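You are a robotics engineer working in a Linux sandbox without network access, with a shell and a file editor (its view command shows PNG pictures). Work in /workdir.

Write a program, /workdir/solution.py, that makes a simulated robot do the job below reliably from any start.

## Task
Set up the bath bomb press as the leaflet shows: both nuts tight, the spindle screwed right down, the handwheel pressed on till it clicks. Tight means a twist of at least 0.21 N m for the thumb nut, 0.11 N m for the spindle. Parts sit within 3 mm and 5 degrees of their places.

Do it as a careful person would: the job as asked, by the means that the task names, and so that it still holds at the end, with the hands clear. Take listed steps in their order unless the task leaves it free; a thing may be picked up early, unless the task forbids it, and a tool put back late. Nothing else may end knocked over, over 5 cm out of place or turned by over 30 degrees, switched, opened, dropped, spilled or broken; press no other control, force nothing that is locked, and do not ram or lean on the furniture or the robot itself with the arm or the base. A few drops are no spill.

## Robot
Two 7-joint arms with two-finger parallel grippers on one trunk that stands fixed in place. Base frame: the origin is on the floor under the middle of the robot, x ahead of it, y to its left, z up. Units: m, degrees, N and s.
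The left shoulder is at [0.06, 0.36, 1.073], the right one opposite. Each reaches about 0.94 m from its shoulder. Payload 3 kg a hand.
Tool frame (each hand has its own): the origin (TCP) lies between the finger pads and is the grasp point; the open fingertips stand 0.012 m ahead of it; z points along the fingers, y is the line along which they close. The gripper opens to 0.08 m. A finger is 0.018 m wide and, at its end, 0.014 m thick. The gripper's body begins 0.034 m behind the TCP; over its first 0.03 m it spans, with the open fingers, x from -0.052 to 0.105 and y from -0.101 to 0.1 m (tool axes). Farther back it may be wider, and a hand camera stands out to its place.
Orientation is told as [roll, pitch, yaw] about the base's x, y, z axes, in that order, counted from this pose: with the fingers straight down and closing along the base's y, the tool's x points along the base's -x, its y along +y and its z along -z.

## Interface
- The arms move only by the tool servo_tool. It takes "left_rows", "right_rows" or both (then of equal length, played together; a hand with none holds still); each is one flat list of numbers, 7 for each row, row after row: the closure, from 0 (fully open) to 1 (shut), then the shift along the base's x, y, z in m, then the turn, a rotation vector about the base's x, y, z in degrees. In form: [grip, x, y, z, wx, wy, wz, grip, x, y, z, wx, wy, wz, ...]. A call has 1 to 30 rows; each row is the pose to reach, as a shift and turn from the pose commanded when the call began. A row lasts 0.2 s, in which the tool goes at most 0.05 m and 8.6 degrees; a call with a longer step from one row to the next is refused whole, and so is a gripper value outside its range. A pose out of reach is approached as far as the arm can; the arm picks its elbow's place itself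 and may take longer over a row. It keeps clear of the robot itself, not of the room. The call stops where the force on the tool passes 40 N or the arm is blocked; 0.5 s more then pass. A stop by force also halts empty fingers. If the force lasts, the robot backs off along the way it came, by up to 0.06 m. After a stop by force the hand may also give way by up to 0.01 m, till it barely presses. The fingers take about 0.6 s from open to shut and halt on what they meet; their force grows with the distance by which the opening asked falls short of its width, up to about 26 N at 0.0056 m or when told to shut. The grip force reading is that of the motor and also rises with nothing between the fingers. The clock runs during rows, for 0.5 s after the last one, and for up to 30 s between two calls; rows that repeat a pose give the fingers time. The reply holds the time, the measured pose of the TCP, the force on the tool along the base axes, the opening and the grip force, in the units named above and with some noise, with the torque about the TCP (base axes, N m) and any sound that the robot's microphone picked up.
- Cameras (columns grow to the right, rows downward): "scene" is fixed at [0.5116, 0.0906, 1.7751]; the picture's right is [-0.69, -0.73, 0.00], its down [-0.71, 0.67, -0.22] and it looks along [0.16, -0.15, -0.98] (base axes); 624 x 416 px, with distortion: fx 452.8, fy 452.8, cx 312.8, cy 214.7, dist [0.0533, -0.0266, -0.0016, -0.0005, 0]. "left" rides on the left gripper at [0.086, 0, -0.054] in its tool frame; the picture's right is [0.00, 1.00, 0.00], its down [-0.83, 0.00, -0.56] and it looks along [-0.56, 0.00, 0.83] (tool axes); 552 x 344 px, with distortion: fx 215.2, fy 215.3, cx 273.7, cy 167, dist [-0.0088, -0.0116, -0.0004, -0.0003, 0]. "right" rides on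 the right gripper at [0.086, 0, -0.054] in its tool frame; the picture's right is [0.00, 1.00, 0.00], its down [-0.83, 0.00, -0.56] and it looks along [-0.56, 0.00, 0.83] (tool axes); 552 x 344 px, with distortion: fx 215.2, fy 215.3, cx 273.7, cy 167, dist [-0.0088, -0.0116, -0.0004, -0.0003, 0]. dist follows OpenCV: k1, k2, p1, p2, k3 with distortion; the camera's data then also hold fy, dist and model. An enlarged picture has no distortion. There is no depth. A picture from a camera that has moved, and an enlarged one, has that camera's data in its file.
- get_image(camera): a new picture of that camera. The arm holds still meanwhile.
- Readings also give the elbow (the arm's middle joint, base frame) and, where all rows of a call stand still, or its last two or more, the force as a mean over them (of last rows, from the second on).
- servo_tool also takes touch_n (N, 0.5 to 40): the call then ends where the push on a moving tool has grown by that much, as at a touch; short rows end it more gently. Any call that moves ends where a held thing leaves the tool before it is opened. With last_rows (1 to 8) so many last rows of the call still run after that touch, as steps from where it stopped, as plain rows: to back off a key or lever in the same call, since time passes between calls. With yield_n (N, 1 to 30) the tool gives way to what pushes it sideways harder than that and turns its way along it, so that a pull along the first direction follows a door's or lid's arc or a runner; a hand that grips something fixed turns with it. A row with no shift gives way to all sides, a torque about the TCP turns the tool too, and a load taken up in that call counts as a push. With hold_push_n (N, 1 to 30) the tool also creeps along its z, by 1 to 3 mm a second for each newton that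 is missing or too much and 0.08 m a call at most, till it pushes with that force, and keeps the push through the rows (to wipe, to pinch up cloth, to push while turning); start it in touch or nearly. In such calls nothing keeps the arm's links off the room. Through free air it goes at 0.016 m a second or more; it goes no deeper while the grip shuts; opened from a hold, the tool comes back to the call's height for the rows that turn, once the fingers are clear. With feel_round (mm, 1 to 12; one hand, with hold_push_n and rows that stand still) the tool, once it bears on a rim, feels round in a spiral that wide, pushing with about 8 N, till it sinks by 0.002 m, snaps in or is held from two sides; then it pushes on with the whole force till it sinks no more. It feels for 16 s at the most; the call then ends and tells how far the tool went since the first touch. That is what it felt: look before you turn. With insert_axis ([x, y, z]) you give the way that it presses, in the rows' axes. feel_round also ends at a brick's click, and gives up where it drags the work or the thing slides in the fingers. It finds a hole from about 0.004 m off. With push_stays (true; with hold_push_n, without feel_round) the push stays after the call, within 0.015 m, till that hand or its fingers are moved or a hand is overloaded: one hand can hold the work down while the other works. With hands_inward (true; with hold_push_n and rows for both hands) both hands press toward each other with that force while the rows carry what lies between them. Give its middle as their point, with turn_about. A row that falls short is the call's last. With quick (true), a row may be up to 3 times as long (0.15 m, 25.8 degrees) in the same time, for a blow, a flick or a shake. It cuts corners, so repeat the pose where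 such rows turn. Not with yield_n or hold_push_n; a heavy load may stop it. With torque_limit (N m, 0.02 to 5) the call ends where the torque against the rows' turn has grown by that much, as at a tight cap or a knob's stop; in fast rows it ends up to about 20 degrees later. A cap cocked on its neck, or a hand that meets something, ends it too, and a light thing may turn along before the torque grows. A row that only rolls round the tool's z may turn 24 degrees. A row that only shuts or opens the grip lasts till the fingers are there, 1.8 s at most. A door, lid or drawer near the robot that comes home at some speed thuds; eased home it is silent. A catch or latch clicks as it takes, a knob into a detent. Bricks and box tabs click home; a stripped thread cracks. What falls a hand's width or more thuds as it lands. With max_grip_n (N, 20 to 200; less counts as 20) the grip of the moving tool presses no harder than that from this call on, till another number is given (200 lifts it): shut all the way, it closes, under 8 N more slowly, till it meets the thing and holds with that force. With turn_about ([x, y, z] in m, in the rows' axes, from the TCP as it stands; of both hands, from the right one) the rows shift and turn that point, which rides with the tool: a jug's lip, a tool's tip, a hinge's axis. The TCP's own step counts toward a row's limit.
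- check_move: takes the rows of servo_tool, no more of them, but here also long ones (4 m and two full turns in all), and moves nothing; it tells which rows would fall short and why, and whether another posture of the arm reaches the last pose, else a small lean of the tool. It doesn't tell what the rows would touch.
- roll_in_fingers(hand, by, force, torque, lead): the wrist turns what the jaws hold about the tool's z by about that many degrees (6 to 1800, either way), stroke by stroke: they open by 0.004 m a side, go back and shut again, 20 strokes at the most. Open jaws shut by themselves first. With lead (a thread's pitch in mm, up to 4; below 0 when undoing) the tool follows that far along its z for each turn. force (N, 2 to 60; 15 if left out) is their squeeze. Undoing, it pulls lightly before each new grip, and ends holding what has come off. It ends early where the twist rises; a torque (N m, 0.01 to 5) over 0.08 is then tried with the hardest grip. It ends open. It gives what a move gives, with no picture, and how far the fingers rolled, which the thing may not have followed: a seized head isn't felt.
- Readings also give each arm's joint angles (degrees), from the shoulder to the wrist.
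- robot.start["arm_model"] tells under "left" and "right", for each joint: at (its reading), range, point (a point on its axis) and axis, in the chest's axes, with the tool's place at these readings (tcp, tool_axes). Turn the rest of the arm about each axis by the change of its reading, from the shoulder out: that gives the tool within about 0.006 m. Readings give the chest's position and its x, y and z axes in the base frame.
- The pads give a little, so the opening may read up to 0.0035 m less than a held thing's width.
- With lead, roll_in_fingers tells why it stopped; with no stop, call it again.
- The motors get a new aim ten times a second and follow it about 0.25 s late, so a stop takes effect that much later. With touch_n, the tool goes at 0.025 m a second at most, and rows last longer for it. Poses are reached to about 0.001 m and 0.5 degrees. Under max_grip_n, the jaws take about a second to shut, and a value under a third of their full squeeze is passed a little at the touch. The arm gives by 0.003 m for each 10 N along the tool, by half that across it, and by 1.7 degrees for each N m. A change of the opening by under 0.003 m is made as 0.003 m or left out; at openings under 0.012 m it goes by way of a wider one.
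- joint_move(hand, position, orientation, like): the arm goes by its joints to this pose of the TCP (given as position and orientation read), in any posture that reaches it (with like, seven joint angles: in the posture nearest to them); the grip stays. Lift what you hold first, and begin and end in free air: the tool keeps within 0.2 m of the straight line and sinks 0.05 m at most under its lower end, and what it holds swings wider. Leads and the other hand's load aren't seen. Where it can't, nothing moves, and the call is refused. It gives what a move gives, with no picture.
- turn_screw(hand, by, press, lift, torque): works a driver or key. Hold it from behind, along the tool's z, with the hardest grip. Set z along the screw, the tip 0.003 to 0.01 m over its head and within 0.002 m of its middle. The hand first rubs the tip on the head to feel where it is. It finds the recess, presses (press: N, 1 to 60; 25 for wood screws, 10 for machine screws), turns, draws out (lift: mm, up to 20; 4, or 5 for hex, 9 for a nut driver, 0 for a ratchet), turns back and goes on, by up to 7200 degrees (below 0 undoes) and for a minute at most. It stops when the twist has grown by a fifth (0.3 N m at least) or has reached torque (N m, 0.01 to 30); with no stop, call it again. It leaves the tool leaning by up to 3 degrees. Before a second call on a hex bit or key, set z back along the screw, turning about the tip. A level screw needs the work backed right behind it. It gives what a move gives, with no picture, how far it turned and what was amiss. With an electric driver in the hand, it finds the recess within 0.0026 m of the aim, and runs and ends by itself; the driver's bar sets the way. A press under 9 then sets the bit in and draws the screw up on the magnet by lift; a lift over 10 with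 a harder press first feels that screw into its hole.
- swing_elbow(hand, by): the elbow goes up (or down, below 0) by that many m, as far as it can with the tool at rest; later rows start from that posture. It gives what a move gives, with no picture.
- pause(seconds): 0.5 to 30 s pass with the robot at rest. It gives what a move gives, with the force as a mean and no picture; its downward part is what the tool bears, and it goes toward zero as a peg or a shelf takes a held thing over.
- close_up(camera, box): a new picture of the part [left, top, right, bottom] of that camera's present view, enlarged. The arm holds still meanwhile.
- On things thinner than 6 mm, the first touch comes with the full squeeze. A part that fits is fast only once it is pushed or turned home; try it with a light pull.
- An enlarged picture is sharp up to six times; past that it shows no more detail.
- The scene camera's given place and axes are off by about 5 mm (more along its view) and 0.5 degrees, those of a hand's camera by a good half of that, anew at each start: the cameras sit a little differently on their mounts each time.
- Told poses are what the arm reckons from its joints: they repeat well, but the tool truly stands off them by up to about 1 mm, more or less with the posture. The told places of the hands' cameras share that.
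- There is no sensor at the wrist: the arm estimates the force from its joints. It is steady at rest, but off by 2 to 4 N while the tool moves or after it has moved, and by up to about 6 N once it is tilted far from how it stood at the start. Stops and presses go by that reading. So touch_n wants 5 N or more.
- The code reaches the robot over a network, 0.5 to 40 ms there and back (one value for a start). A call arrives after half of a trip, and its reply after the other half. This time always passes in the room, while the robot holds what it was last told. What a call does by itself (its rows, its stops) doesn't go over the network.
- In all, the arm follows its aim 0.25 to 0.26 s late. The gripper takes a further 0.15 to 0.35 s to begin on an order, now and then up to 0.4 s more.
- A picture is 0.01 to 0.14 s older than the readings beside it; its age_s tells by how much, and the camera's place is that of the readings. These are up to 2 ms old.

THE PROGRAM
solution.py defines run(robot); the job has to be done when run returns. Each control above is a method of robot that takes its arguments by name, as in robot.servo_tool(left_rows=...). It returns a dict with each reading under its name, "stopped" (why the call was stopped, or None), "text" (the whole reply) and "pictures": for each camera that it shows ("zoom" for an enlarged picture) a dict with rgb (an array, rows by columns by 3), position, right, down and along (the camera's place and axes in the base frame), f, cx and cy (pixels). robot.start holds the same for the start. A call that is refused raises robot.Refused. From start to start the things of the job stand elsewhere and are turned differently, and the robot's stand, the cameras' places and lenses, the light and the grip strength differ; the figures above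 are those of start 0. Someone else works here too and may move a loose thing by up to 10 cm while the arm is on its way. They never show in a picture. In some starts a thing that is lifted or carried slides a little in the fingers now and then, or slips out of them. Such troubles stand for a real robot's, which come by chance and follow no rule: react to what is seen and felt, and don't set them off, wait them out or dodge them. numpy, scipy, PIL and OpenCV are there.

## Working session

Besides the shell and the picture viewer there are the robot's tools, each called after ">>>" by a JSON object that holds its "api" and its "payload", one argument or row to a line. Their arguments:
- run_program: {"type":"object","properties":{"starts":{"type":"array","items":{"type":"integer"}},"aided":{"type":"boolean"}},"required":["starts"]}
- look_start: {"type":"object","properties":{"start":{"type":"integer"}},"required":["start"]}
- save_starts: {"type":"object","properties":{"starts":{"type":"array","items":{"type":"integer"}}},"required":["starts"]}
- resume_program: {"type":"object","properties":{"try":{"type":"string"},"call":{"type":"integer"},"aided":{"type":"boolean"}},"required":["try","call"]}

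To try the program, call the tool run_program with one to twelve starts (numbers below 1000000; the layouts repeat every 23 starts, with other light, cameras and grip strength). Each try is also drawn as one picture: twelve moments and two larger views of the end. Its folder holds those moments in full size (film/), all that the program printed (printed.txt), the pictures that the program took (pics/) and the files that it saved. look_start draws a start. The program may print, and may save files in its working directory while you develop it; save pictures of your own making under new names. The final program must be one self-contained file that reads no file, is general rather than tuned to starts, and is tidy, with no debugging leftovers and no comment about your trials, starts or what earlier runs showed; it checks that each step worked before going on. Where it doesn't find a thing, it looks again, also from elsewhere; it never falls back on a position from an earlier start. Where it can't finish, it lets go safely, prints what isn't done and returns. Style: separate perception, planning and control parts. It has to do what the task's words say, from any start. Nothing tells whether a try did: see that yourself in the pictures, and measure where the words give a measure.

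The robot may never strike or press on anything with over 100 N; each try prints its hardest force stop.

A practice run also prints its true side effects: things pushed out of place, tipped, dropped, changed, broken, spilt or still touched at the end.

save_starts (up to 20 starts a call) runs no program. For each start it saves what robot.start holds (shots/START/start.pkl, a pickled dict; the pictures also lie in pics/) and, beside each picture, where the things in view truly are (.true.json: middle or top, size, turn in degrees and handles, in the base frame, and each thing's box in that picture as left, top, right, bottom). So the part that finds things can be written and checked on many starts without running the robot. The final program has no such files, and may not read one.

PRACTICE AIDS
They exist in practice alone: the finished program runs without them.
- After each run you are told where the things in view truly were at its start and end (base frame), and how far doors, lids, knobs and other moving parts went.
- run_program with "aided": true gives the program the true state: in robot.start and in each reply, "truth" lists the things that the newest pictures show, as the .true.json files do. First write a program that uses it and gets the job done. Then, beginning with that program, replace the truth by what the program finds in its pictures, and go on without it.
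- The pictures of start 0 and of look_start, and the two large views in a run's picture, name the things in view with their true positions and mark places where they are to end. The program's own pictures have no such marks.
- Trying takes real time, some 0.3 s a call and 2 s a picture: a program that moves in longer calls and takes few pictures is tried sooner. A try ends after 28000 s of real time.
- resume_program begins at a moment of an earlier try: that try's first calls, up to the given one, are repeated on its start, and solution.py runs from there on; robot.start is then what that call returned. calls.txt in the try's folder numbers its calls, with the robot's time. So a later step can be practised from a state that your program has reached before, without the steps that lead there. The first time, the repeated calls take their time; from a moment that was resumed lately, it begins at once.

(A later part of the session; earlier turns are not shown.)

```bash
cd /workdir; cat src/p4_planning.py
```

```text
# ======================================================================================
# Planning
# ======================================================================================

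SIDES = {'left': 1, 'right': -1}
SHOULDERS = {hand: np.array([0.06, 0.36 * side, 1.073]) for hand, side in SIDES.items()}
UPPER_ARM, FOREARM, FOREARM_CRANK, WRIST_OFFSET, HAND_LENGTH, ARM_RADIUS = 0.3266, 0.3928, 12.1, 0.088, 0.207, 0.06
DOWN = np.diag([-1.0, 1, -1, 1])
CAMERA_PLACE = np.array([0.086, 0, -0.054])
FULL_OPENING = 0.08
APPROACH = 0.04
OVER_PARTS, OVER_POSTS = TABLE + 0.11, TABLE + 0.25
RING_PINCH, RING_HOVER, RING_OPENING = np.array([0, 0.028, 0.027]), 0.012, 0.02
FINGER_POINTS = np.vstack([solid.skin(4 * MM)[0] for solid in FINGER.solids])
PALM_POINTS = np.vstack([solid.skin(8 * MM)[0] for solid in PALM.solids])

# Where a thing may be pinched: place along x and z and width (mm), skew (degrees), and a cost.
PINCHES = {
    CUP: [(0, 22, 51, 0, 0)],
    SLEEVE: [(0, 46, 59, 0, 0)],
    PLUNGER: [(0, 60, 22, 0, 0), (0, 20, 51, 0, 0.5)],
    CROSSBAR: [(0, 11, 30, 0, 0), (-25, 11, 30, 0, 1), (25, 11, 30, 0, 1)],
    NUT: [(0, 13.5, 29.2, 0, 0)],
    SPINDLE: [(0, 44, 27.6, 0, 0), (0, 25, 11, 0, 0.3), (0, 16, 11, 0, 0.6), (0, 7, 11, 0, 1.2), (0, 32, 64, 90, 1),
              *((0, height, width, side * skew, cost) for side in (-1, 1)
                for height, width, skew, cost in ((44, 31.5, 22, 1), (18, 17.5, 20, 1.2), (7, 20, 28, 2)))],
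    WHEEL: [(0, 21, 53.6, 0, 0)],
    HOLDER: [(0, 42, 27, 0, 0)],
}
FINGER_GAPS = ((5, 0), (2.5, 1.2))
EXTRA_MOVE_COST = 2.5

Posture = namedtuple('Posture', 'reach bend roll spine')
Grasps = namedtuple('Grasps', 'grips widths openings costs')
Move = namedtuple('Move', 'cost hand pick width opening target final')


def upright(point, yaw):
    """The tool pointing straight down."""
    return shift(point) @ about(Z, yaw) @ DOWN


def nearer_hand(point):
    return min(SIDES, key=lambda hand: length(point - SHOULDERS[hand]))


def posture(hand, tools):
    """The arm with its elbow up: shoulder to wrist, the last two joints, and points inside it."""
    ahead = axis_of(tools)
    joint = origin(tools) - HAND_LENGTH * ahead
    forearm = joint - SHOULDERS[hand]
    for _ in range(6):
        out = unit(forearm - dot(forearm, ahead)[..., None] * ahead)
        wrist = joint - WRIST_OFFSET * out
        reach, along = length(wrist - SHOULDERS[hand]), unit(wrist - SHOULDERS[hand])
        dip = np.arccos(np.clip((FOREARM ** 2 + reach ** 2 - UPPER_ARM ** 2) / (2 * FOREARM * reach), -1, 1))
        dip = (dip + np.radians(FOREARM_CRANK))[..., None]
        forearm = np.cos(dip) * along - np.sin(dip) * unit(Z - along * along[..., 2:])
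    front = -axis_of(tools, 0)
    roll = -SIDES[hand] * np.degrees(np.arctan2(dot(np.cross(out, front), ahead), dot(out, front)))
    bulge = wrist - 0.07 * SIDES[hand] * np.cross(out, ahead)
    spine = np.stack([joint, wrist, bulge, wrist - 0.1 * forearm, bulge - 0.1 * forearm, wrist - 0.2 * forearm], -2)
    return Posture(reach, angle_between(forearm, ahead), (roll + 225) % 360 - 225, spine)


def reachable(arm, slack=0.0):
    return (arm.reach < 0.70 + 0.012 * slack) & (arm.bend > 24 - 6 * slack) & (np.abs(arm.roll + 45) < 148 + 12 * slack)


def finger_points(opening):
    return np.vstack([to_world(finger.pose, FINGER_POINTS) for finger in fingers(np.eye(4), opening)])


def nearest(points, things, cap):
    """For each set of points, its distance from the nearest of the things, up to a cap."""
    flat = points.reshape(-1, 3)
    columns = np.ascontiguousarray(flat.T)
    least, most = columns.min(1), columns.max(1)
    distances = np.full(len(flat), float(cap))
    for thing in things:
        for solid in thing.shape.solids:
            corners = to_world(thing.pose, solid.corners)
            low, high = corners.min(0) - cap, corners.max(0) + cap
            if (low < most).all() and (high > least).all():
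                close = np.flatnonzero(((columns > low[:, None]) & (columns < high[:, None])).all(0))
                distances[close] = np.minimum(distances[close], solid.distance(to_local(thing.pose, flat[close])))
    return distances.reshape(points.shape[:-1]).min(-1)


def room(hand, tools, opening, things, cap, held=None):
    """How far the hand stays from the ground, and how far from everything else."""
    boards = [thing for thing in things if thing.shape is BOARD]
    rest = [thing for thing in things if thing.shape is not BOARD]
    tips = finger_points(opening)
    if held is not None:
        tips = np.vstack([tips, to_world(held.pose, held.shape.skin)])
    ground, beside = [], []
    for batch in np.array_split(tools, len(tools) // 40 + 1):
        parts = ((to_world(batch, tips), 0), (to_world(batch, PALM_POINTS), 3 * MM),
                 (posture(hand, batch).spine, ARM_RADIUS + 0.01))
        ground.append(np.min([np.minimum(points[..., 2].min(-1) - TABLE, nearest(points, boards, cap + margin)) - margin
                              for points, margin in parts], 0))
        beside.append(np.min([nearest(points, rest, cap + margin) - margin for points, margin in parts], 0))
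    return np.concatenate(ground), np.concatenate(beside)


def blend(hand, start, end, shares):
    """Poses on the way between two others, with the wrist rolling within its range."""
    shares = np.asarray(shares)[:, None]
    ahead = unit(axis_of(start) + shares * (axis_of(end) - axis_of(start)))
    tools = turn(swing(axis_of(start), ahead)) @ start
    tools[:, :3, 3] = origin(start) + shares * (origin(end) - origin(start))
    first, last = posture(hand, np.array([start, end])).roll
    return tools @ about(Z, SIDES[hand] * (posture(hand, tools).roll - first - shares[:, 0] * (last - first)))


def leg(hand, start, end, step=0.035, degrees=7):
    """Poses from just after the start to the end, at most a step apart."""
    count = max(1, int(np.ceil(length(origin(end) - origin(start)) / step)))
    while True:
        tools = blend(hand, start, end, np.arange(count + 1) / count)
        if count > 200 or max(length(turn_between(a, b)) for a, b in zip(tools, tools[1:])) <= degrees:
            return tools[1:]
        count += 1 + count // 5


def at_height(pose, height):
    return shift(np.maximum(0, height - origin(pose)[..., 2:]) * Z) @ pose


def parking(hand):
    return upright(np.array([0.42, 0.36 * SIDES[hand], 1.13]), 0)


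def route(hand, start, end, opening, things, held=None):
    """The corners of a clear path that goes up, across and down; None if there is none."""
    middle = (origin(start) + origin(end)) / 2 - SHOULDERS[hand]
    rest = upright(SHOULDERS[hand] * (1, 1, 0) + 0.6 * toward(heading(middle)), heading(middle))
    lowest = min(origin(start)[2], origin(end)[2])
    if held is None and length((origin(end) - origin(start))[:2]) > 0.03:
        lowest = max(lowest, OVER_PARTS)
    for detour in ([], [rest]):
        for height in np.arange(lowest, 1.16, 0.03):
            corners = [at_height(pose, height) for pose in (start, *detour, end)]
            tools = np.concatenate([leg(hand, a, b, 0.02) for a, b in zip(corners, corners[1:])])
            if reachable(posture(hand, tools), slack=1).all() and np.min(room(hand, tools, opening, things, 0.02, held)) > 0.018:
                return [*corners, end]
    return None


def viewpoints(hand, thing, things, distance, start, count):
    """Tool poses from which the camera sees the thing well, from different sides."""
    yaw, lean, slant, away = grid(np.arange(0, 360, 15), (0, 20), (25, 38), distance * np.array([1, 1.3, 1.7, 2.2])).T
    sights = np.sin(np.radians(lean + slant))[:, None] * toward(yaw) - np.cos(np.radians(lean + slant))[:, None] * Z
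    eyes = thing.centre - away[:, None] * sights
    tools = shift(eyes) @ about(Z, yaw) @ about(Y, -lean) @ DOWN @ shift(-CAMERA_PLACE)
    arm = posture(hand, tools)
    usable = reachable(arm) & (origin(tools)[:, 2] > OVER_PARTS - 5 * MM)
    usable[usable] = np.min(room(hand, tools[usable], FULL_OPENING, things, 0.025), 0) > 0.022
    points = to_world(thing.pose, thing.shape.skin[::max(1, len(thing.shape.skin) // 40)])
    others = [other for other in things if other is not thing and other.shape is not BOARD]
    scores = np.full(len(tools), -np.inf)
    for k in np.flatnonzero(usable):
        scores[k] = -2 * np.mean(np.any([np.zeros(len(points)), *(other.hides(points, eyes[k]) for other in others)], 0))
    scores -= 0.6 * away / distance + 0.01 * lean + 0.003 * np.abs(arm.roll - posture(hand, start).roll) - 0.004 * slant
    chosen = []
    while len(chosen) < count and np.isfinite(scores.max()):
        best = scores.argmax()
        chosen.append(tools[best])
        scores -= 2 * np.maximum(0, 1 - angle_between(sights, sights[best]) / 55)
    chosen.sort(key=lambda tool: posture(hand, tool).roll)
    return min(chosen, chosen[::-1], key=lambda tools: sum(length(turn_between(start, tool)) for tool in tools[:1]))


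def spins(shape):
    """The turns about its axis after which a shape is held and fitted just the same."""
    return about(Z, np.arange(0, 360, {CROSSBAR: 180, SPINDLE: 5}.get(shape, 7.5)))


@functools.cache
def grasps(shape):
    """The kinds of grasp on a shape, as tool poses in its frame."""
    kinds = []
    for along, height, width, skew, cost in PINCHES[shape]:
        shut, apart = finger_points((width + 2) * MM), finger_points((width + 8) * MM)
        way_in = np.vstack([apart - back * Z for back in np.arange(0, APPROACH, 0.012)] + [PALM_POINTS + 3 * MM * Z])
        for pitch, back in grid(np.arange(-172.5, 181, 7.5), (0, 3, 6, 9)):
            if skew and abs(abs(pitch) - 90) > 45:
                continue
            grip = shift(MM * np.array([along, 0, height])) @ about(X, skew) @ about(Y, pitch) @ DOWN @ shift(-back * MM * Z)
            if shape.distance(to_world(grip, shut)).min() > -0.5 * MM and shape.distance(to_world(grip, way_in)).min() > 2 * MM:
                kinds += [(grip, width * MM, (width + 2 * gap) * MM, cost + (back / 11) ** 3 + risk) for gap, risk in FINGER_GAPS]
    return Grasps(*map(np.array, zip(*kinds)))


class Site:
    """The cost of each grasp and spin for one hand on a thing at one pose.

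    Costs start out hopeful, and the costly test for room is made only on request.
    """

    def __init__(self, hand, shape, pose, things, kinds):
        self.hand, self.things, self.openings = hand, things, kinds.openings
        self.tools = (pose @ spins(shape)) @ kinds.grips[:, None]
        lean, cant = angle_between(axis_of(self.tools), -Z), np.abs(angle_between(axis_of(self.tools, 1), Z) - 90)
        self.costs = (lean / 45) ** 2 + (cant / 25) ** 2 + kinds.costs[:, None] / 2
        sane = (lean < 62) & (cant < 30)
        arm = posture(hand, self.tools[sane])
        strain = 0.3 * np.maximum(0, (arm.reach - 0.66) / 0.04) ** 2 + 0.15 * ((arm.roll + 20) / 120) ** 2
        self.costs[sane] += np.where(reachable(arm), strain, np.where(reachable(arm, slack=0.75), strain + 1.5, np.inf))
        self.costs[sane] += 2 * ~reachable(posture(hand, at_height(self.tools[sane], OVER_POSTS)), slack=1)
        self.costs[~sane] = np.inf
        self.tested = ~np.isfinite(self.costs)

    def test(self, kinds):
        """Tests the best spins of these kinds; tells whether the first kind's was settled before."""
        best = self.costs[kinds].argmin(1)
        settled = self.tested[kinds[0], best[0]]
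        fresh = ~self.tested[kinds, best]
        for opening in np.unique(self.openings[kinds[fresh]]):
            chosen = tuple(np.array([kinds, best])[:, fresh & (self.openings[kinds] == opening)])
            self.tested[chosen] = True
            for back in (0, APPROACH / 2, APPROACH):
                tools = self.tools[chosen] @ shift(-back * Z)
                ground, beside = room(self.hand, tools, opening, self.things, 0.012)
                tightness = 2 * (1 - beside / 0.012) ** 2 + 0.5 * np.maximum(0, 1 - ground / 0.004)
                self.costs[chosen] += np.where((ground > 1.5 * MM) & (beside > 1.5 * MM), 0 if back else tightness, np.inf)
                chosen = tuple(np.array(chosen)[:, np.isfinite(self.costs[chosen])])
                if not len(chosen[0]):
                    break
        return settled

    def tool(self, kind):
        return self.tools[kind, self.costs[kind].argmin()]


def cheapest(sites, limit=12):
    """The cost and kind of the best grasp that works at all of these sites."""
    while True:
        totals = sum(site.costs.min(1) for site in sites)
        kinds = np.argsort(totals)[:24]
        kinds = kinds[totals[kinds] < limit]
        if not len(kinds):
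            return np.inf, None
        if all([site.test(kinds) for site in sites]):
            return totals[kinds[0]], kinds[0]


def squared_up(thing):
    """The thing's pose; if it is round, spun so that its y axis lies level."""
    axis = axis_of(thing.pose)
    if thing.shape is CROSSBAR:
        return thing.pose
    return shift(origin(thing.pose)) @ about(Z, heading(axis)) @ about(Y, angle_between(axis, Z))


def resting_poses(shape, things):
    """Poses at which a part may be put down, in the open on a board, to take it afresh."""
    boards = [thing for thing in things if thing.shape is BOARD]
    rest = [thing for thing in things if thing.shape is not BOARD]
    offsets = grid(np.arange(-0.07, 0.071, 0.01), np.arange(-0.07, 0.071, 0.01), [0.01])
    spots = np.vstack([np.zeros((0, 3)), *(to_world(board.pose, offsets) for board in boards)])
    free = nearest(spots[:, None] + 0.01 * Z, rest, 0.1)
    spots, free = spots[free > shape.radius + 0.01], free[free > shape.radius + 0.01]
    if not len(spots):
        return []
    far = {hand: np.maximum(length((spots - SHOULDERS[hand])[:, :2]), 0.66) for hand in SIDES}
    chosen = {np.argmax(free - distance) for distance in (*far.values(), np.maximum(*far.values()))}
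    lying = about(Z, np.arange(0, 360, 45)) @ about(Y, 90)
    ways = {CROSSBAR: about(Z, np.arange(0, 180, 45)), SPINDLE: lying, NUT: [np.eye(4)], WHEEL: [np.eye(4)]}
    return [shift(spots[k]) @ pose for pose in grounded(shape, np.array(ways.get(shape, [np.eye(4), *lying]))) for k in chosen]


def plan_move(part, goal, things):
    """The next move that brings a part toward its goal, directly or by way of rests; or None."""
    kinds = grasps(part.shape)
    others = [thing for thing in things if thing is not part]

    def sites(pose):
        return {hand: Site(hand, part.shape, pose, others, kinds) for hand in SIDES}

    def link(first, second, limit):
        return min((cheapest([first[hand], second[hand]], limit) + (hand,) for hand in SIDES), key=lambda option: option[0])

    picks = sites(squared_up(part))
    best, move, stops = 16, None, []
    for target in (goal, *resting_poses(part.shape, others)):
        standing = axis_of(target)[2] > 0.9
        toll = 0 if target is goal else EXTRA_MOVE_COST * (1 if standing or part.shape is SPINDLE else 2)
        if stops and best < toll + 1:
            break
        ends = sites(target)
        onward = min((toll + rest + link(ends, stop, best - toll - rest)[0] for stop, rest in stops), default=0)
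        if standing and len(stops) < 2 and np.isfinite(onward):
            stops.append((ends, onward))
        cost, kind, hand = link(picks, ends, best - onward)
        if kind is not None:
            best = cost + onward
            move = Move(cost, hand, picks[hand].tool(kind), kinds.widths[kind], kinds.openings[kind], target, target is goal)
    return move


def plan_placing(hand, held, opening, target, things):
    """The tool pose that brings a held part to its target, as it now sits in the fingers; or None."""
    kinds = Grasps(np.linalg.inv(held.pose)[None], None, np.array([opening]), np.zeros(1))
    site = Site(hand, held.shape, target, things, kinds)
    return None if cheapest([site])[1] is None else site.tool(0)


def can_slide(thing, slide, things, edge, inset):
    """Whether a board or the stand slides this far without touching anything or nearing the table's edge."""
    plate = to_world(thing.pose, thing.shape.solids[0].skin(0.012)[0])
    plate = plate[plate[:, 2] < TABLE + 2 * MM] + 6 * MM * Z
    needed = min(8 * MM, nearest(plate, things, 0.01) - MM)
    return (to_local(edge.pose, plate + slide)[:, 0].min() >= min(inset, to_local(edge.pose, plate)[:, 0].min())
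            and nearest(plate + slide, things, 0.01) > needed
            and nearest(plate + np.outer(spaced(0, 1, 0.05), slide)[:, None], things, 0.01).min() > needed)


def stand_slide(stand, things, edge, hand):
    """The least slide that lets this hand work straight down on both posts, and either hand fill the ring."""
    slides = grid(np.arange(-0.2, 0.021, 0.005), np.arange(-0.2, 0.201, 0.005), [0])
    ring = origin(stand.pose) + slides
    posts = ring[:, None] + np.outer(POSTS, MM * axis_of(stand.pose, 0))
    excess = np.maximum(length((posts - SHOULDERS[hand])[..., :2]).max(1) - 0.765,
                        np.max([length((ring - shoulder)[:, :2]) for shoulder in SHOULDERS.values()], 0) - 0.78)
    others = [thing for thing in things if thing is not stand]
    slides = slides[np.argsort(length(slides) + 10 * np.maximum(excess, 0))]
    return next((slide for slide in slides if can_slide(stand, slide, others, edge, 0.012)), np.zeros(3))


def board_slide(board, things, edge):
    """The longest slide toward the robot that the board has room for."""
    others = [thing for thing in things if thing.shape in (BOARD, STAND) and thing is not board]
    slides = grid(np.arange(-0.08, 0, 0.005), (0, -0.01, 0.01, -0.02, 0.02, -0.03, 0.03), [0])
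    return next((slide for slide in slides if can_slide(board, slide, others, edge, -0.03)), np.zeros(3))


def plan_drag(handle, slide, things, moving):
    """The hand, tool pose and opening that drag a board by its holder, or the stand by its ring's wall; or None."""
    if handle.shape is STAND:
        side, cant, pitch = grid((-1, 1), (0, -4, 4), (0, -4, 4, -8, 8)).T
        grips = shift(np.outer(side, RING_PINCH * Y) + (RING_PINCH + RING_HOVER) * Z) @ about(X, cant) @ about(Y, pitch) @ DOWN
        kinds, obstacles = Grasps(grips, None, np.full(len(grips), RING_OPENING), (cant ** 2 + pitch ** 2) / 32), things
    else:
        kinds, obstacles = grasps(HOLDER), [thing for thing in things if thing is not handle]
    hand = nearer_hand(origin(handle.pose))
    site = Site(hand, handle.shape, handle.pose, obstacles, kinds)
    site.costs += 1 - np.abs(axis_of(site.tools, 1) @ unit(slide))
    while (kind := cheapest([site])[1]) is not None:
        way = shift(np.outer(np.linspace(0.1, 1, 10), slide)) @ site.tool(kind)
        beside = room(hand, way, kinds.openings[kind], [thing for thing in things if thing not in moving], 0.01)[1]
        if reachable(posture(hand, way), slack=0.75).all() and beside.min() > 3 * MM:
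            return hand, site.tool(kind), kinds.openings[kind]
        site.costs[kind, site.costs[kind].argmin()] = np.inf
    return None


def plan_overhead(point, opening, things, hands):
    """The first of these hands that reaches a point straight from above, with its tool pose; or None."""
    for hand in hands:
        tools = upright(point, heading(point - SHOULDERS[hand]) + SIDES[hand] * np.array([0, -30, 30, -60, 60, -90]))
        for tool in tools[reachable(posture(hand, tools), slack=0.75)]:
            if np.min(room(hand, tool[None], opening, things, 0.01)) > 2 * MM:
                return hand, tool
    return None


def aligned(part, goal):
    """The goal, spun as near as may be to how the part is turned now."""
    if part.shape is CROSSBAR:
        return min(goal @ spins(CROSSBAR), key=lambda pose: length(turn_between(part.pose, pose)))
    pose = turn(swing(axis_of(part.pose), axis_of(goal))) @ part.pose
    return shift(origin(goal) - origin(pose)) @ pose


def misfit(part, goal):
    """How far a part is from its goal: sideways, upward, and in angle."""
    offset = origin(part.pose) - origin(goal)
    return length(offset[:2]), offset[2], length(turn_between(part.pose, aligned(part, goal)))
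```

```bash
cd /workdir; cat src/p5_control.py; cat dev/harness.py; cat dev/fast.py; cat build; cat dev/off.py
```

```text
# ======================================================================================
# Control
# ======================================================================================

ROWS_PER_CALL = 24
ELBOW_ROOM, ELBOW_DRIFT_PER_ROW = 0.115, 0.008
TOUCH = 9


class Trouble(Exception):
    """Something went otherwise than planned; the step has to be looked at afresh."""


class Arm:
    """One arm with its gripper and camera. held is the part in its fingers, in the tool frame."""

    def __init__(self, robot, hand):
        self.robot, self.hand, self.camera = robot, hand, Camera()
        self.closure, self.held_width, self.heard = 0.0, 0.0, ''
        self.held = self.dropped = None
        self.wall = -0.53
        self.read(robot.start)
        picture = robot.start['pictures'][hand]
        self.lens = View(picture, Camera(), self.tool, self.opening)
        self.mount = relative(self.tool, self.lens.told)

    def read(self, reply):
        self.tool = shift(reply[f'{self.hand}_position'])
        self.tool[:3, :3] = Rotation.from_euler('xyz', reply[f'{self.hand}_orientation'], degrees=True).as_matrix() @ DOWN[:3, :3]
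        self.opening, self.elbow = reply[f'{self.hand}_opening'], reply[f'{self.hand}_elbow']
        self.heard += str(reply.get('heard') or '')
        return reply

    @property
    def part(self):
        """The held part in the base frame."""
        return Thing(self.held.shape, self.tool @ self.held.pose)

    @property
    def empty(self):
        return self.opening < self.held_width - max(4 * MM, 0.3 * self.held_width)

    @property
    def parked(self):
        return length(origin(self.tool) - origin(parking(self.hand))) < 0.02

    def play(self, tools, **options):
        """Runs through these tool poses; tells why the robot stopped, if it did."""
        for first in range(0, len(tools), ROWS_PER_CALL):
            rows = [float(value) for tool in tools[first:first + ROWS_PER_CALL]
                    for value in (self.closure, *(origin(tool) - origin(self.tool)), *turn_between(self.tool, tool))]
            stopped = self.read(self.robot.servo_tool(**{f'{self.hand}_rows': rows}, **options))['stopped']
            if self.held and ('left the tool' in (stopped or '') or self.empty):
                self.dropped, self.held = self.part, None
                raise Trouble(f'the {self.dropped.shape.name} slipped out of the fingers')
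            if stopped:
                return stopped
        return None

    def raise_elbow(self):
        self.read(self.robot.swing_elbow(hand=self.hand, by=0.3))

    def sweep(self, tools):
        """Runs through poses where nothing should be in the way, and keeps the elbow off the wall."""
        while len(tools):
            count = max(5, int((self.elbow[1] - self.wall - ELBOW_ROOM) / ELBOW_DRIFT_PER_ROW))
            stopped, tools = self.play(tools[:count]), tools[count:]
            if stopped:
                raise Trouble(f'the {self.hand} arm stopped: {stopped}')
            if self.elbow[1] - self.wall < ELBOW_ROOM + 0.04:
                self.raise_elbow()

    def follow(self, tools):
        """Sweeps through these poses, and makes up what it falls short of the last one."""
        goal = tools[-1]
        self.sweep(tools)
        if length(origin(goal) - origin(self.tool)) > 5 * MM:
            self.sweep(leg(self.hand, self.tool, goal, 0.01))
        if length(origin(goal) - origin(self.tool)) > 8 * MM:
            raise Trouble(f'the {self.hand} arm fell short of its aim')

    def creep(self, goal, touch=TOUCH):
        """Goes slowly toward a pose, slowest at the end; tells whether it touched something."""
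        tools = leg(self.hand, self.tool, goal, 2 * MM, 1)
        return bool(self.play(np.concatenate([tools[1:-6:2], tools[-6:]]), touch_n=touch))

    def settle(self, goal):
        """Goes to a pose close by, and corrects what it misses."""
        for _ in range(3):
            if length(origin(goal) - origin(self.tool)) < 0.25 * MM and length(turn_between(self.tool, goal)) < 0.3:
                return
            self.follow(leg(self.hand, self.tool, goal, 6 * MM, 3))

    def nudge(self, vector, step=0.01):
        self.follow(leg(self.hand, self.tool, shift(vector) @ self.tool, step))

    def travel(self, goal, things):
        """Goes up, across and down to a pose, feeling its way where the room gets tight."""
        corners = route(self.hand, self.tool, goal, self.opening, things, self.held)
        if corners is None:
            raise Trouble(f'there is no clear path for the {self.hand} arm')
        start = self.tool
        self.follow(np.concatenate([leg(self.hand, a, b) for a, b in zip([start, *corners], corners[:-1])]))
        if length(turn_between(start, goal)) > 30:
            self.raise_elbow()
        if length(origin(goal) - origin(self.tool)) > 2 * MM:
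            descent = leg(self.hand, self.tool, goal, 0.015)
            clear = np.cumprod(np.min(room(self.hand, descent, self.opening, things, 0.02, self.held), 0) > 0.015).sum()
            if clear:
                self.follow(descent[:clear])
            if clear < len(descent) and self.creep(goal):
                raise Trouble(f'the {self.hand} hand met something on its way down')

    def set_opening(self, opening):
        self.closure = float(np.clip(1 - opening / FULL_OPENING, 0, 1))
        if abs(opening - self.opening) > MM:
            self.play([self.tool] * 3)

    def take(self, part, width):
        self.set_opening(0)
        if not 0.55 * width - MM < self.opening < width + 5 * MM:
            raise Trouble(f'the fingers missed the {part.shape.name}')
        self.held, self.held_width = Thing(part.shape, relative(self.tool, part.pose)), self.opening

    def release(self, opening):
        self.held = None
        self.set_opening(opening)

    def push_down(self, force, **options):
        self.play([self.tool] * 15, hold_push_n=force, insert_axis=[0, 0, -1], **options)

    def screw(self, degrees, lead, torque):
        """Turns what lies between the fingers; tells whether it met the torque, and how far it went."""
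        reply = self.read(self.robot.roll_in_fingers(hand=self.hand, by=degrees, force=15, torque=torque, lead=lead))
        self.closure = float(np.clip(1 - self.opening / FULL_OPENING, 0, 1))
        if self.opening < 0.01:
            raise Trouble('the fingers lost their hold while turning')
        return 'torque' in (reply['stopped'] or ''), abs(reply.get('fingers rolled') or 0)

    def look(self, point=None, radius=1.0):
        """An enlarged picture of the room round a point, or of all that the camera sees."""
        size = np.array(self.lens.rgb.shape[1::-1], float)
        self.lens.told = self.tool @ self.mount
        middle, half = size / 2, size / 2 - 1
        if point is not None:
            middle = self.lens.project(point)[0]
            half = half * np.clip(radius * self.lens.scale(point) / half[1], 0.18, 1)
        middle = np.clip(middle, half, size - half)
        box = [int(value) for value in (*(middle - half), *(middle + half))]
        picture = self.robot.close_up(camera=self.hand, box=box)['pictures']['zoom']
        return View(picture, self.camera, self.tool, self.opening)



# ---- development harness ----
import time, pickle, traceback, builtins
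np.set_printoptions(precision=4, suppress=True, linewidth=250)
_log = open('log.txt', 'w'); _T = {'t': 0, 'truth': [], 'r0': time.time(), 'calls': 0, 'job': None, 'n': 0}
def log(*a):
    builtins.print('%5.0f/%4.0f #%d' % (_T['t'], time.time() - _T['r0'], _T['calls']), *a, file=_log); _log.flush()
def print(*a):
    log('PRINT', *a); builtins.print(*a)
class Spy:
    def __init__(s, r): s.r = r; s.start = r.start; s.Refused = r.Refused
    def __getattr__(s, n):
        def call(**k):
            _T['calls'] += 1
            r = getattr(s.r, n)(**k); _T['t'] = r.get('time', _T['t'])
            if r.get('pictures') and 'truth' in r: _T['truth'] = r['truth']
            if 'right_elbow' in r and r['right_elbow'][1] < _T.get('ey', -0.40): _T['ey'] = r['right_elbow'][1] - .01; log('  ELBOW', r['right_elbow'], r['right_position'])
            extra = [l for l in r['text'].split('\n') if l and not l.startswith(('left', 'right', 'chest', 'time', 'stops so far', 'taken'))] if n != 'close_up' else []
            if extra and not (len(extra) == 1 and 'touch' in extra[0] and 'touch_n' in k and VERBOSE < 2): log('     .', n, {a: b for a, b in k.items() if 'rows' not in a}, ' | '.join(extra).replace('the commanded pose', 'cp').replace('the force on the tool', 'force')[:200])
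            return r
        return call
_NAMES = {'thumb nut': 'nut'}
def true_of(th):
    c = [t for t in _T['truth'] if t['name'].split()[-1] == _NAMES.get(th.shape.name, th.shape.name)]
    return min(c, key=lambda t: length(np.array(t['centre']) - th.centre)) if c else None
def tell(th):
    if th is None: return 'None'
    t = true_of(th); s = '%s %s t%.0f' % (th.shape.name, th.centre, angle_between(axis_of(th.pose), Z))
    return s + (' ERR %s t%.0f' % (((th.centre - t['centre']) * 1000).round(1), t['tilt']) if t else '')
def wrap(owner, name, after):
    f = getattr(owner, name) if owner else globals()[name]
    def g(*a, **k):
        r = f(*a, **k); after(r, *a, **k); return r
    setattr(owner, name, g) if owner else globals().__setitem__(name, g)
_bf = [None]
_merit = merit
def merit(thing, found, views):
    v = _merit(thing, found, views); _bf.append((v, found)); return v
def lastfit():
    f = max(_bf[1:], key=lambda x: x[0])[1] if len(_bf) > 1 else None; del _bf[1:]
    return 'e%.2f c%.2f n%d' % f if f else ''
def overlay(tag, things, views, others):
    ims = []
    for v in views[:3]:
        im = v.rgb.copy()
        for t in things:
            s = t and v.sight(t, [o for o in (*others, *things) if o is not t and o], 0.8 * MM)
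            if s:
                for u, w in zip(v.project(s.points)[0], s.strengths): cv2.circle(im, tuple((np.clip(u, -999, 999) * 16).round().astype(int).tolist()), 14, (0, 255, 0) if w > .5 else (255, 0, 0), -1, cv2.LINE_AA, 4)
        ims.append(cv2.resize(im, (552, 344)))
    _T['n'] += 1
    if ims: cv2.imwrite('o%03d_%s.jpg' % (_T['n'], tag.replace(' ', '')), np.hstack(ims)[..., ::-1])
    return 'o%d' % _T['n']
wrap(None, 'find', lambda r, shape, views, known, *a: log('   find', shape.name if r is None else '', tell(r), lastfit(), overlay('find' + shape.name, [r], views, known)))
wrap(None, 'refit', lambda r, th, views, known, *a: log('   refit', r, tell(th), lastfit(), overlay('refit' + th.shape.name, [th], views, known)))
_cases = []
def _meta(v): return dict(told=v.told, focal=v.focal, middle=v.middle, tool=v.tool, opening=2 * length(origin(v.fingers[0].pose) - origin(v.tool)), mount=v.camera.mount.copy(), grey=v.camera.grey.copy())
def record(name):
    f = globals()[name]
    def g(first, views, known, *a):
        c = dict(kind=name, shape=getattr(first, 'shape', first).name, pose=getattr(first, 'pose', None), views=[_meta(v) for v in (views if isinstance(views, list) else [views])], known=[(t.shape.name, t.pose) for t in known if t is not first], args=a, truth=_T['truth'], call=_T['calls'])
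        r = f(first, views, known, *a); c['o'] = _T['n']; _cases.append(c); pickle.dump(_cases, open('cases.pkl', 'wb')); return r
    globals()[name] = g
def _g(r, held, view, known):
    th = None if r is None else Thing(held.shape, view.tool @ r)
    log('   gauge', tell(th), lastfit(), r is not None and 'slid %s %s' % (((to_world(r, held.shape.centre) - held.centre) * 1000).round(1), swing(axis_of(held.pose), axis_of(r)).round(1)), overlay('gauge' + held.shape.name, [th], [view], known))
wrap(None, 'gauge', _g)
for _n in ('find', 'refit', 'gauge'): record(_n)
_refine = refine
def refine(things, views, others, spread, *a, **k):
    import sys
    before = things[0].centre; _refine(things, views, others, spread, *a, **k); who = sys._getframe(1).f_code.co_name
    if who != 'best_fit': log('   refine in', who, tell(things[0]), 'by', ((things[0].centre - before) * 1000).round(1), 'e%.2f c%.2f n%d' % match(things[0], views[-1:], others), overlay(who, things, views[::-1], others), [(c.mount * [1e3, 1e3, 1e3, 1, 1, 1]).round(2) for c in k.get('cameras', ())] or '')
wrap(None, 'plan_move', lambda m, part, *a: log('  plan', part.shape.name, m and '%s cost %.1f lean %.0f w%.0f/%.0f final %s' % (m.hand, m.cost, angle_between(axis_of(m.pick), -Z), m.width * 1e3, m.opening * 1e3, m.final)))
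wrap(None, 'find_wall', lambda r, *a: log('   wall', origin(r.pose)))
wrap(None, 'stand_slide', lambda r, *a: log('  stand_slide', r))
wrap(None, 'find_table_edge', lambda r, *a: log('   edge', origin(r.pose), heading(axis_of(r.pose, 0))))
def _st(a): return 'p %s lean %.1f open %.4f' % (origin(a.tool), angle_between(axis_of(a.tool), -Z), a.opening) + (' bottom %.1f' % ((origin(a.part.pose)[2] - TABLE) * 1000) if a.held else '')
wrap(Arm, 'creep', lambda r, a, g, **k: (r or a.held) and log('    creep touched', r, _st(a), 'short', ((origin(g) - origin(a.tool)) * 1000).round(1)))
wrap(Job, 'find_stand', lambda r, j: log('  find_stand fitted', len(j.scene.fitted)))
wrap(Arm, 'take', lambda r, a, *b: log('    take', _st(a)))
wrap(Arm, 'push_down', lambda r, a, *b, **k: log('    push', _st(a)))
wrap(Arm, 'screw', lambda r, a, *b: log('    screw', r, _st(a)))
wrap(Job, 'sits', lambda r, j, part, step, *a: log('  sits', r, np.array(misfit(part, j.goal(step, step.seat))) * [1e3, 1e3, 1]))
def _save(j, tag):
    st = dict(things=[(t.shape.name, t.pose, t in j.scene.fitted) for t in j.scene.things], edge=j.scene.edge.pose, slide=j.board_slide, calls=_T['calls'],
              cams={h: (a.camera.mount, a.camera.grey, a.closure) for h, a in j.arms.items()}, start={k: v for k, v in j.robot.start.items() if k != 'truth'})
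    pickle.dump(st, open('state_%s.pkl' % tag, 'wb')); log('DONE', tag)
wrap(Job, 'carry_out', lambda r, j, step: _save(j, str(STEPS.index(step) + 1)))
wrap(Job, 'survey', lambda r, j: _save(j, 's'))
wrap(Job, 'bring_stand_near', lambda r, j: _save(j, '0'))
def run(robot):
    spy = Spy(robot)
    try:
        if RESUME:
            st = pickle.load(open(RESUME, 'rb')); spy.start = st['start']; j = Job(spy); _T['calls'] = st['calls'] - 1
            r = spy.pause(seconds=0.5); shapes = {s.name: s for s in list(globals().values()) if isinstance(s, Shape)}
            for h, a in j.arms.items(): a.read(r); a.camera.mount, a.camera.grey, a.closure = st['cams'][h]
            for n, p, f in st['things']:
                t = j.scene.add(Thing(shapes[n], p))
                if f: j.scene.fitted.append(t)
            j.scene.stand = j.scene.loose(STAND)[0]; j.scene.edge = Thing(TABLE_EDGE, st['edge']); j.board_slide = st['slide']
            for a in j.arms.values(): a.wall = origin(j.scene.loose(WALL)[0].pose)[1]
            j.survey = lambda: None
            if not RESUME.endswith('_s.pkl'): j.bring_stand_near = lambda: None
        else: j = Job(spy)
        exec(EXTRA, globals(), locals())
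        j.run()
    except BaseException:
        log(traceback.format_exc())
for k in (4,5,6): STEPS[k]=STEPS[k]._replace(seat=STEPS[k].rest)
STEPS[7]=STEPS[7]._replace(entry=194,rest=184,seat=183)
def _t(self,part,step): self.stand_over(origin(part.pose)+SCREW_GRIPS[step.shape]*Z,0.041,part)
Job.tighten=_t
#!/usr/bin/env python
"""build [final | RESUME=path STOP=n EXTRA=file]"""
import sys,glob
src='\n\n'.join(open(f).read().rstrip('\n')+'\n' for f in sorted(glob.glob('/workdir/src/p*.py')))
if 'final' not in sys.argv:
    o=dict(a.split('=',1) for a in sys.argv[1:])
    extra=open(o['EXTRA']).read() if 'EXTRA' in o else ''
    if 'STOP' in o: extra+='\ndel STEPS[%s:]'%o['STOP']
    src+='\nRESUME=%r\nVERBOSE=%s\nEXTRA=%r\nATTEMPTS=%s\n'%(o.get('RESUME'),o.get('V',1),extra,o.get('ATTEMPTS','ATTEMPTS'))+open('/workdir/dev/harness.py').read()
compile(src,'solution.py','exec');open('/workdir/solution.py','w').write(src)
import sys,pickle,time,os
os.environ['OMP_NUM_THREADS']='1';os.environ['OPENBLAS_NUM_THREADS']='1'
import glob
for f in sorted(glob.glob('/workdir/src/p[1-4]_*.py')): exec(compile(open(f).read(),f,'exec'))
cv2.setNumThreads(1)
from PIL import Image
np.set_printoptions(precision=4,suppress=True,linewidth=200)
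def load(path):
    D=pickle.load(open(path,'rb'));T=None
    if isinstance(D,tuple): D,T=D
    cams={'left':Camera(),'right':Camera()};V=[]
    for d in D:
        tool=shift(d['p']);tool[:3,:3]=d['R'];v=View(d['pic'],cams[d['hand']],tool,d.get('open',0.08));v.tag=d['tag'];v.hand=d['hand'];V.append(v)
    return V,cams,T
def draw(view,things,scale=1):
    im=cv2.resize(view.rgb,None,fx=scale,fy=scale,interpolation=cv2.INTER_CUBIC)
    for t in things:
        s=view.sight(t,[o for o in things if o is not t],0.8*MM)
        if s is None: continue
        for u,w in zip((view.project(s.points)[0]+.5)*scale-.5,s.strengths): cv2.circle(im,tuple((u*16).round().astype(int)),12,(0,255,0) if w>.5 else (255,0,0),-1,cv2.LINE_AA,4)
    return im
def sheet(ims,cols,out='/tmp/m.png'):
    ims=list(ims)
    while len(ims)%cols: ims.append(ims[0]*0)
    Image.fromarray(np.vstack([np.hstack(ims[k:k+cols]) for k in range(0,len(ims),cols)])).save(out)
NAMES={'stand':'stand','cup':'cup','sleeve':'sleeve','plunger':'plunger','crossbar':'crossbar','thumb nut':'nut','spindle':'spindle','handwheel':'handwheel','board':'board','leaflet':'leaflet'}
def err(thing,T):
    c=[t for t in T if t['name'].split()[-1]==NAMES[thing.shape.name]]
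    t=min(c,key=lambda t:length(np.array(t['centre'])-thing.centre));d=(thing.centre-t['centre'])*1000
    if thing.shape in(BOARD,LEAFLET): return 'd%.0f y%.1f'%(length(d[:2]),(heading(axis_of(thing.pose,0))-t['yaw']+45)%90-45)
    return 'd%.1f t%.0f'%(length(d),angle_between(axis_of(thing.pose),Z)-t['tilt'])
SHAPES={s.name:s for s in list(globals().values()) if isinstance(s,Shape)}
def restore(k):
    V,cams,T=load('/workdir/runs/010_start%d/data.pkl'%k);K,C=pickle.load(open('/tmp/k%d.pkl'%k,'rb'))
    for h in C: cams[h].mount,cams[h].grey=C[h]
    return V,cams,T,[Thing(SHAPES[n],p) for n,p in K]
def state(path):
    st=pickle.load(open(path,'rb')); sc=Scene()
    for n,p,f in st['things']:
        t=sc.add(Thing(SHAPES[n],p))
        if f: sc.fitted.append(t)
    sc.stand=sc.loose(STAND)[0]; sc.edge=Thing(TABLE_EDGE,st['edge']); return sc
def goal(sc,along,h):
    p=to_world(sc.stand.pose,along*MM*X); return shift([p[0],p[1],TABLE+h*MM])@about(Z,heading(axis_of(sc.stand.pose,0)))
import json
def cases(run):
    d='/workdir/runs/'+run; C=pickle.load(open(d+'/cases.pkl','rb'))
    J=[(f,json.load(open(f))) for f in sorted(glob.glob(d+'/pics/*zoom.json'))]
    pos=np.array([j['position'] for f,j in J]); foc=np.array([j['f'] for f,j in J]); cx=np.array([[j['cx'],j['cy']] for f,j in J])
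    def view(m):
        k=(length(pos-origin(m['told']))*1e4+abs(foc-m['focal'])+length(cx-m['middle'])).argmin(); f,j=J[k]
        cam=Camera(); cam.mount,cam.grey=m['mount'],m['grey']
        v=View(dict(j,rgb=np.array(Image.open(f[:-4]+'png').convert('RGB'))),cam,m['tool'],m['opening']); v.told=m['told']; return v
    for c in C: c['V']=lambda c=c:[view(m) for m in c['views']]; c['K']=[Thing(SHAPES[n],p) for n,p in c['known']]; c['S']=SHAPES[c['shape']]
    return C
```

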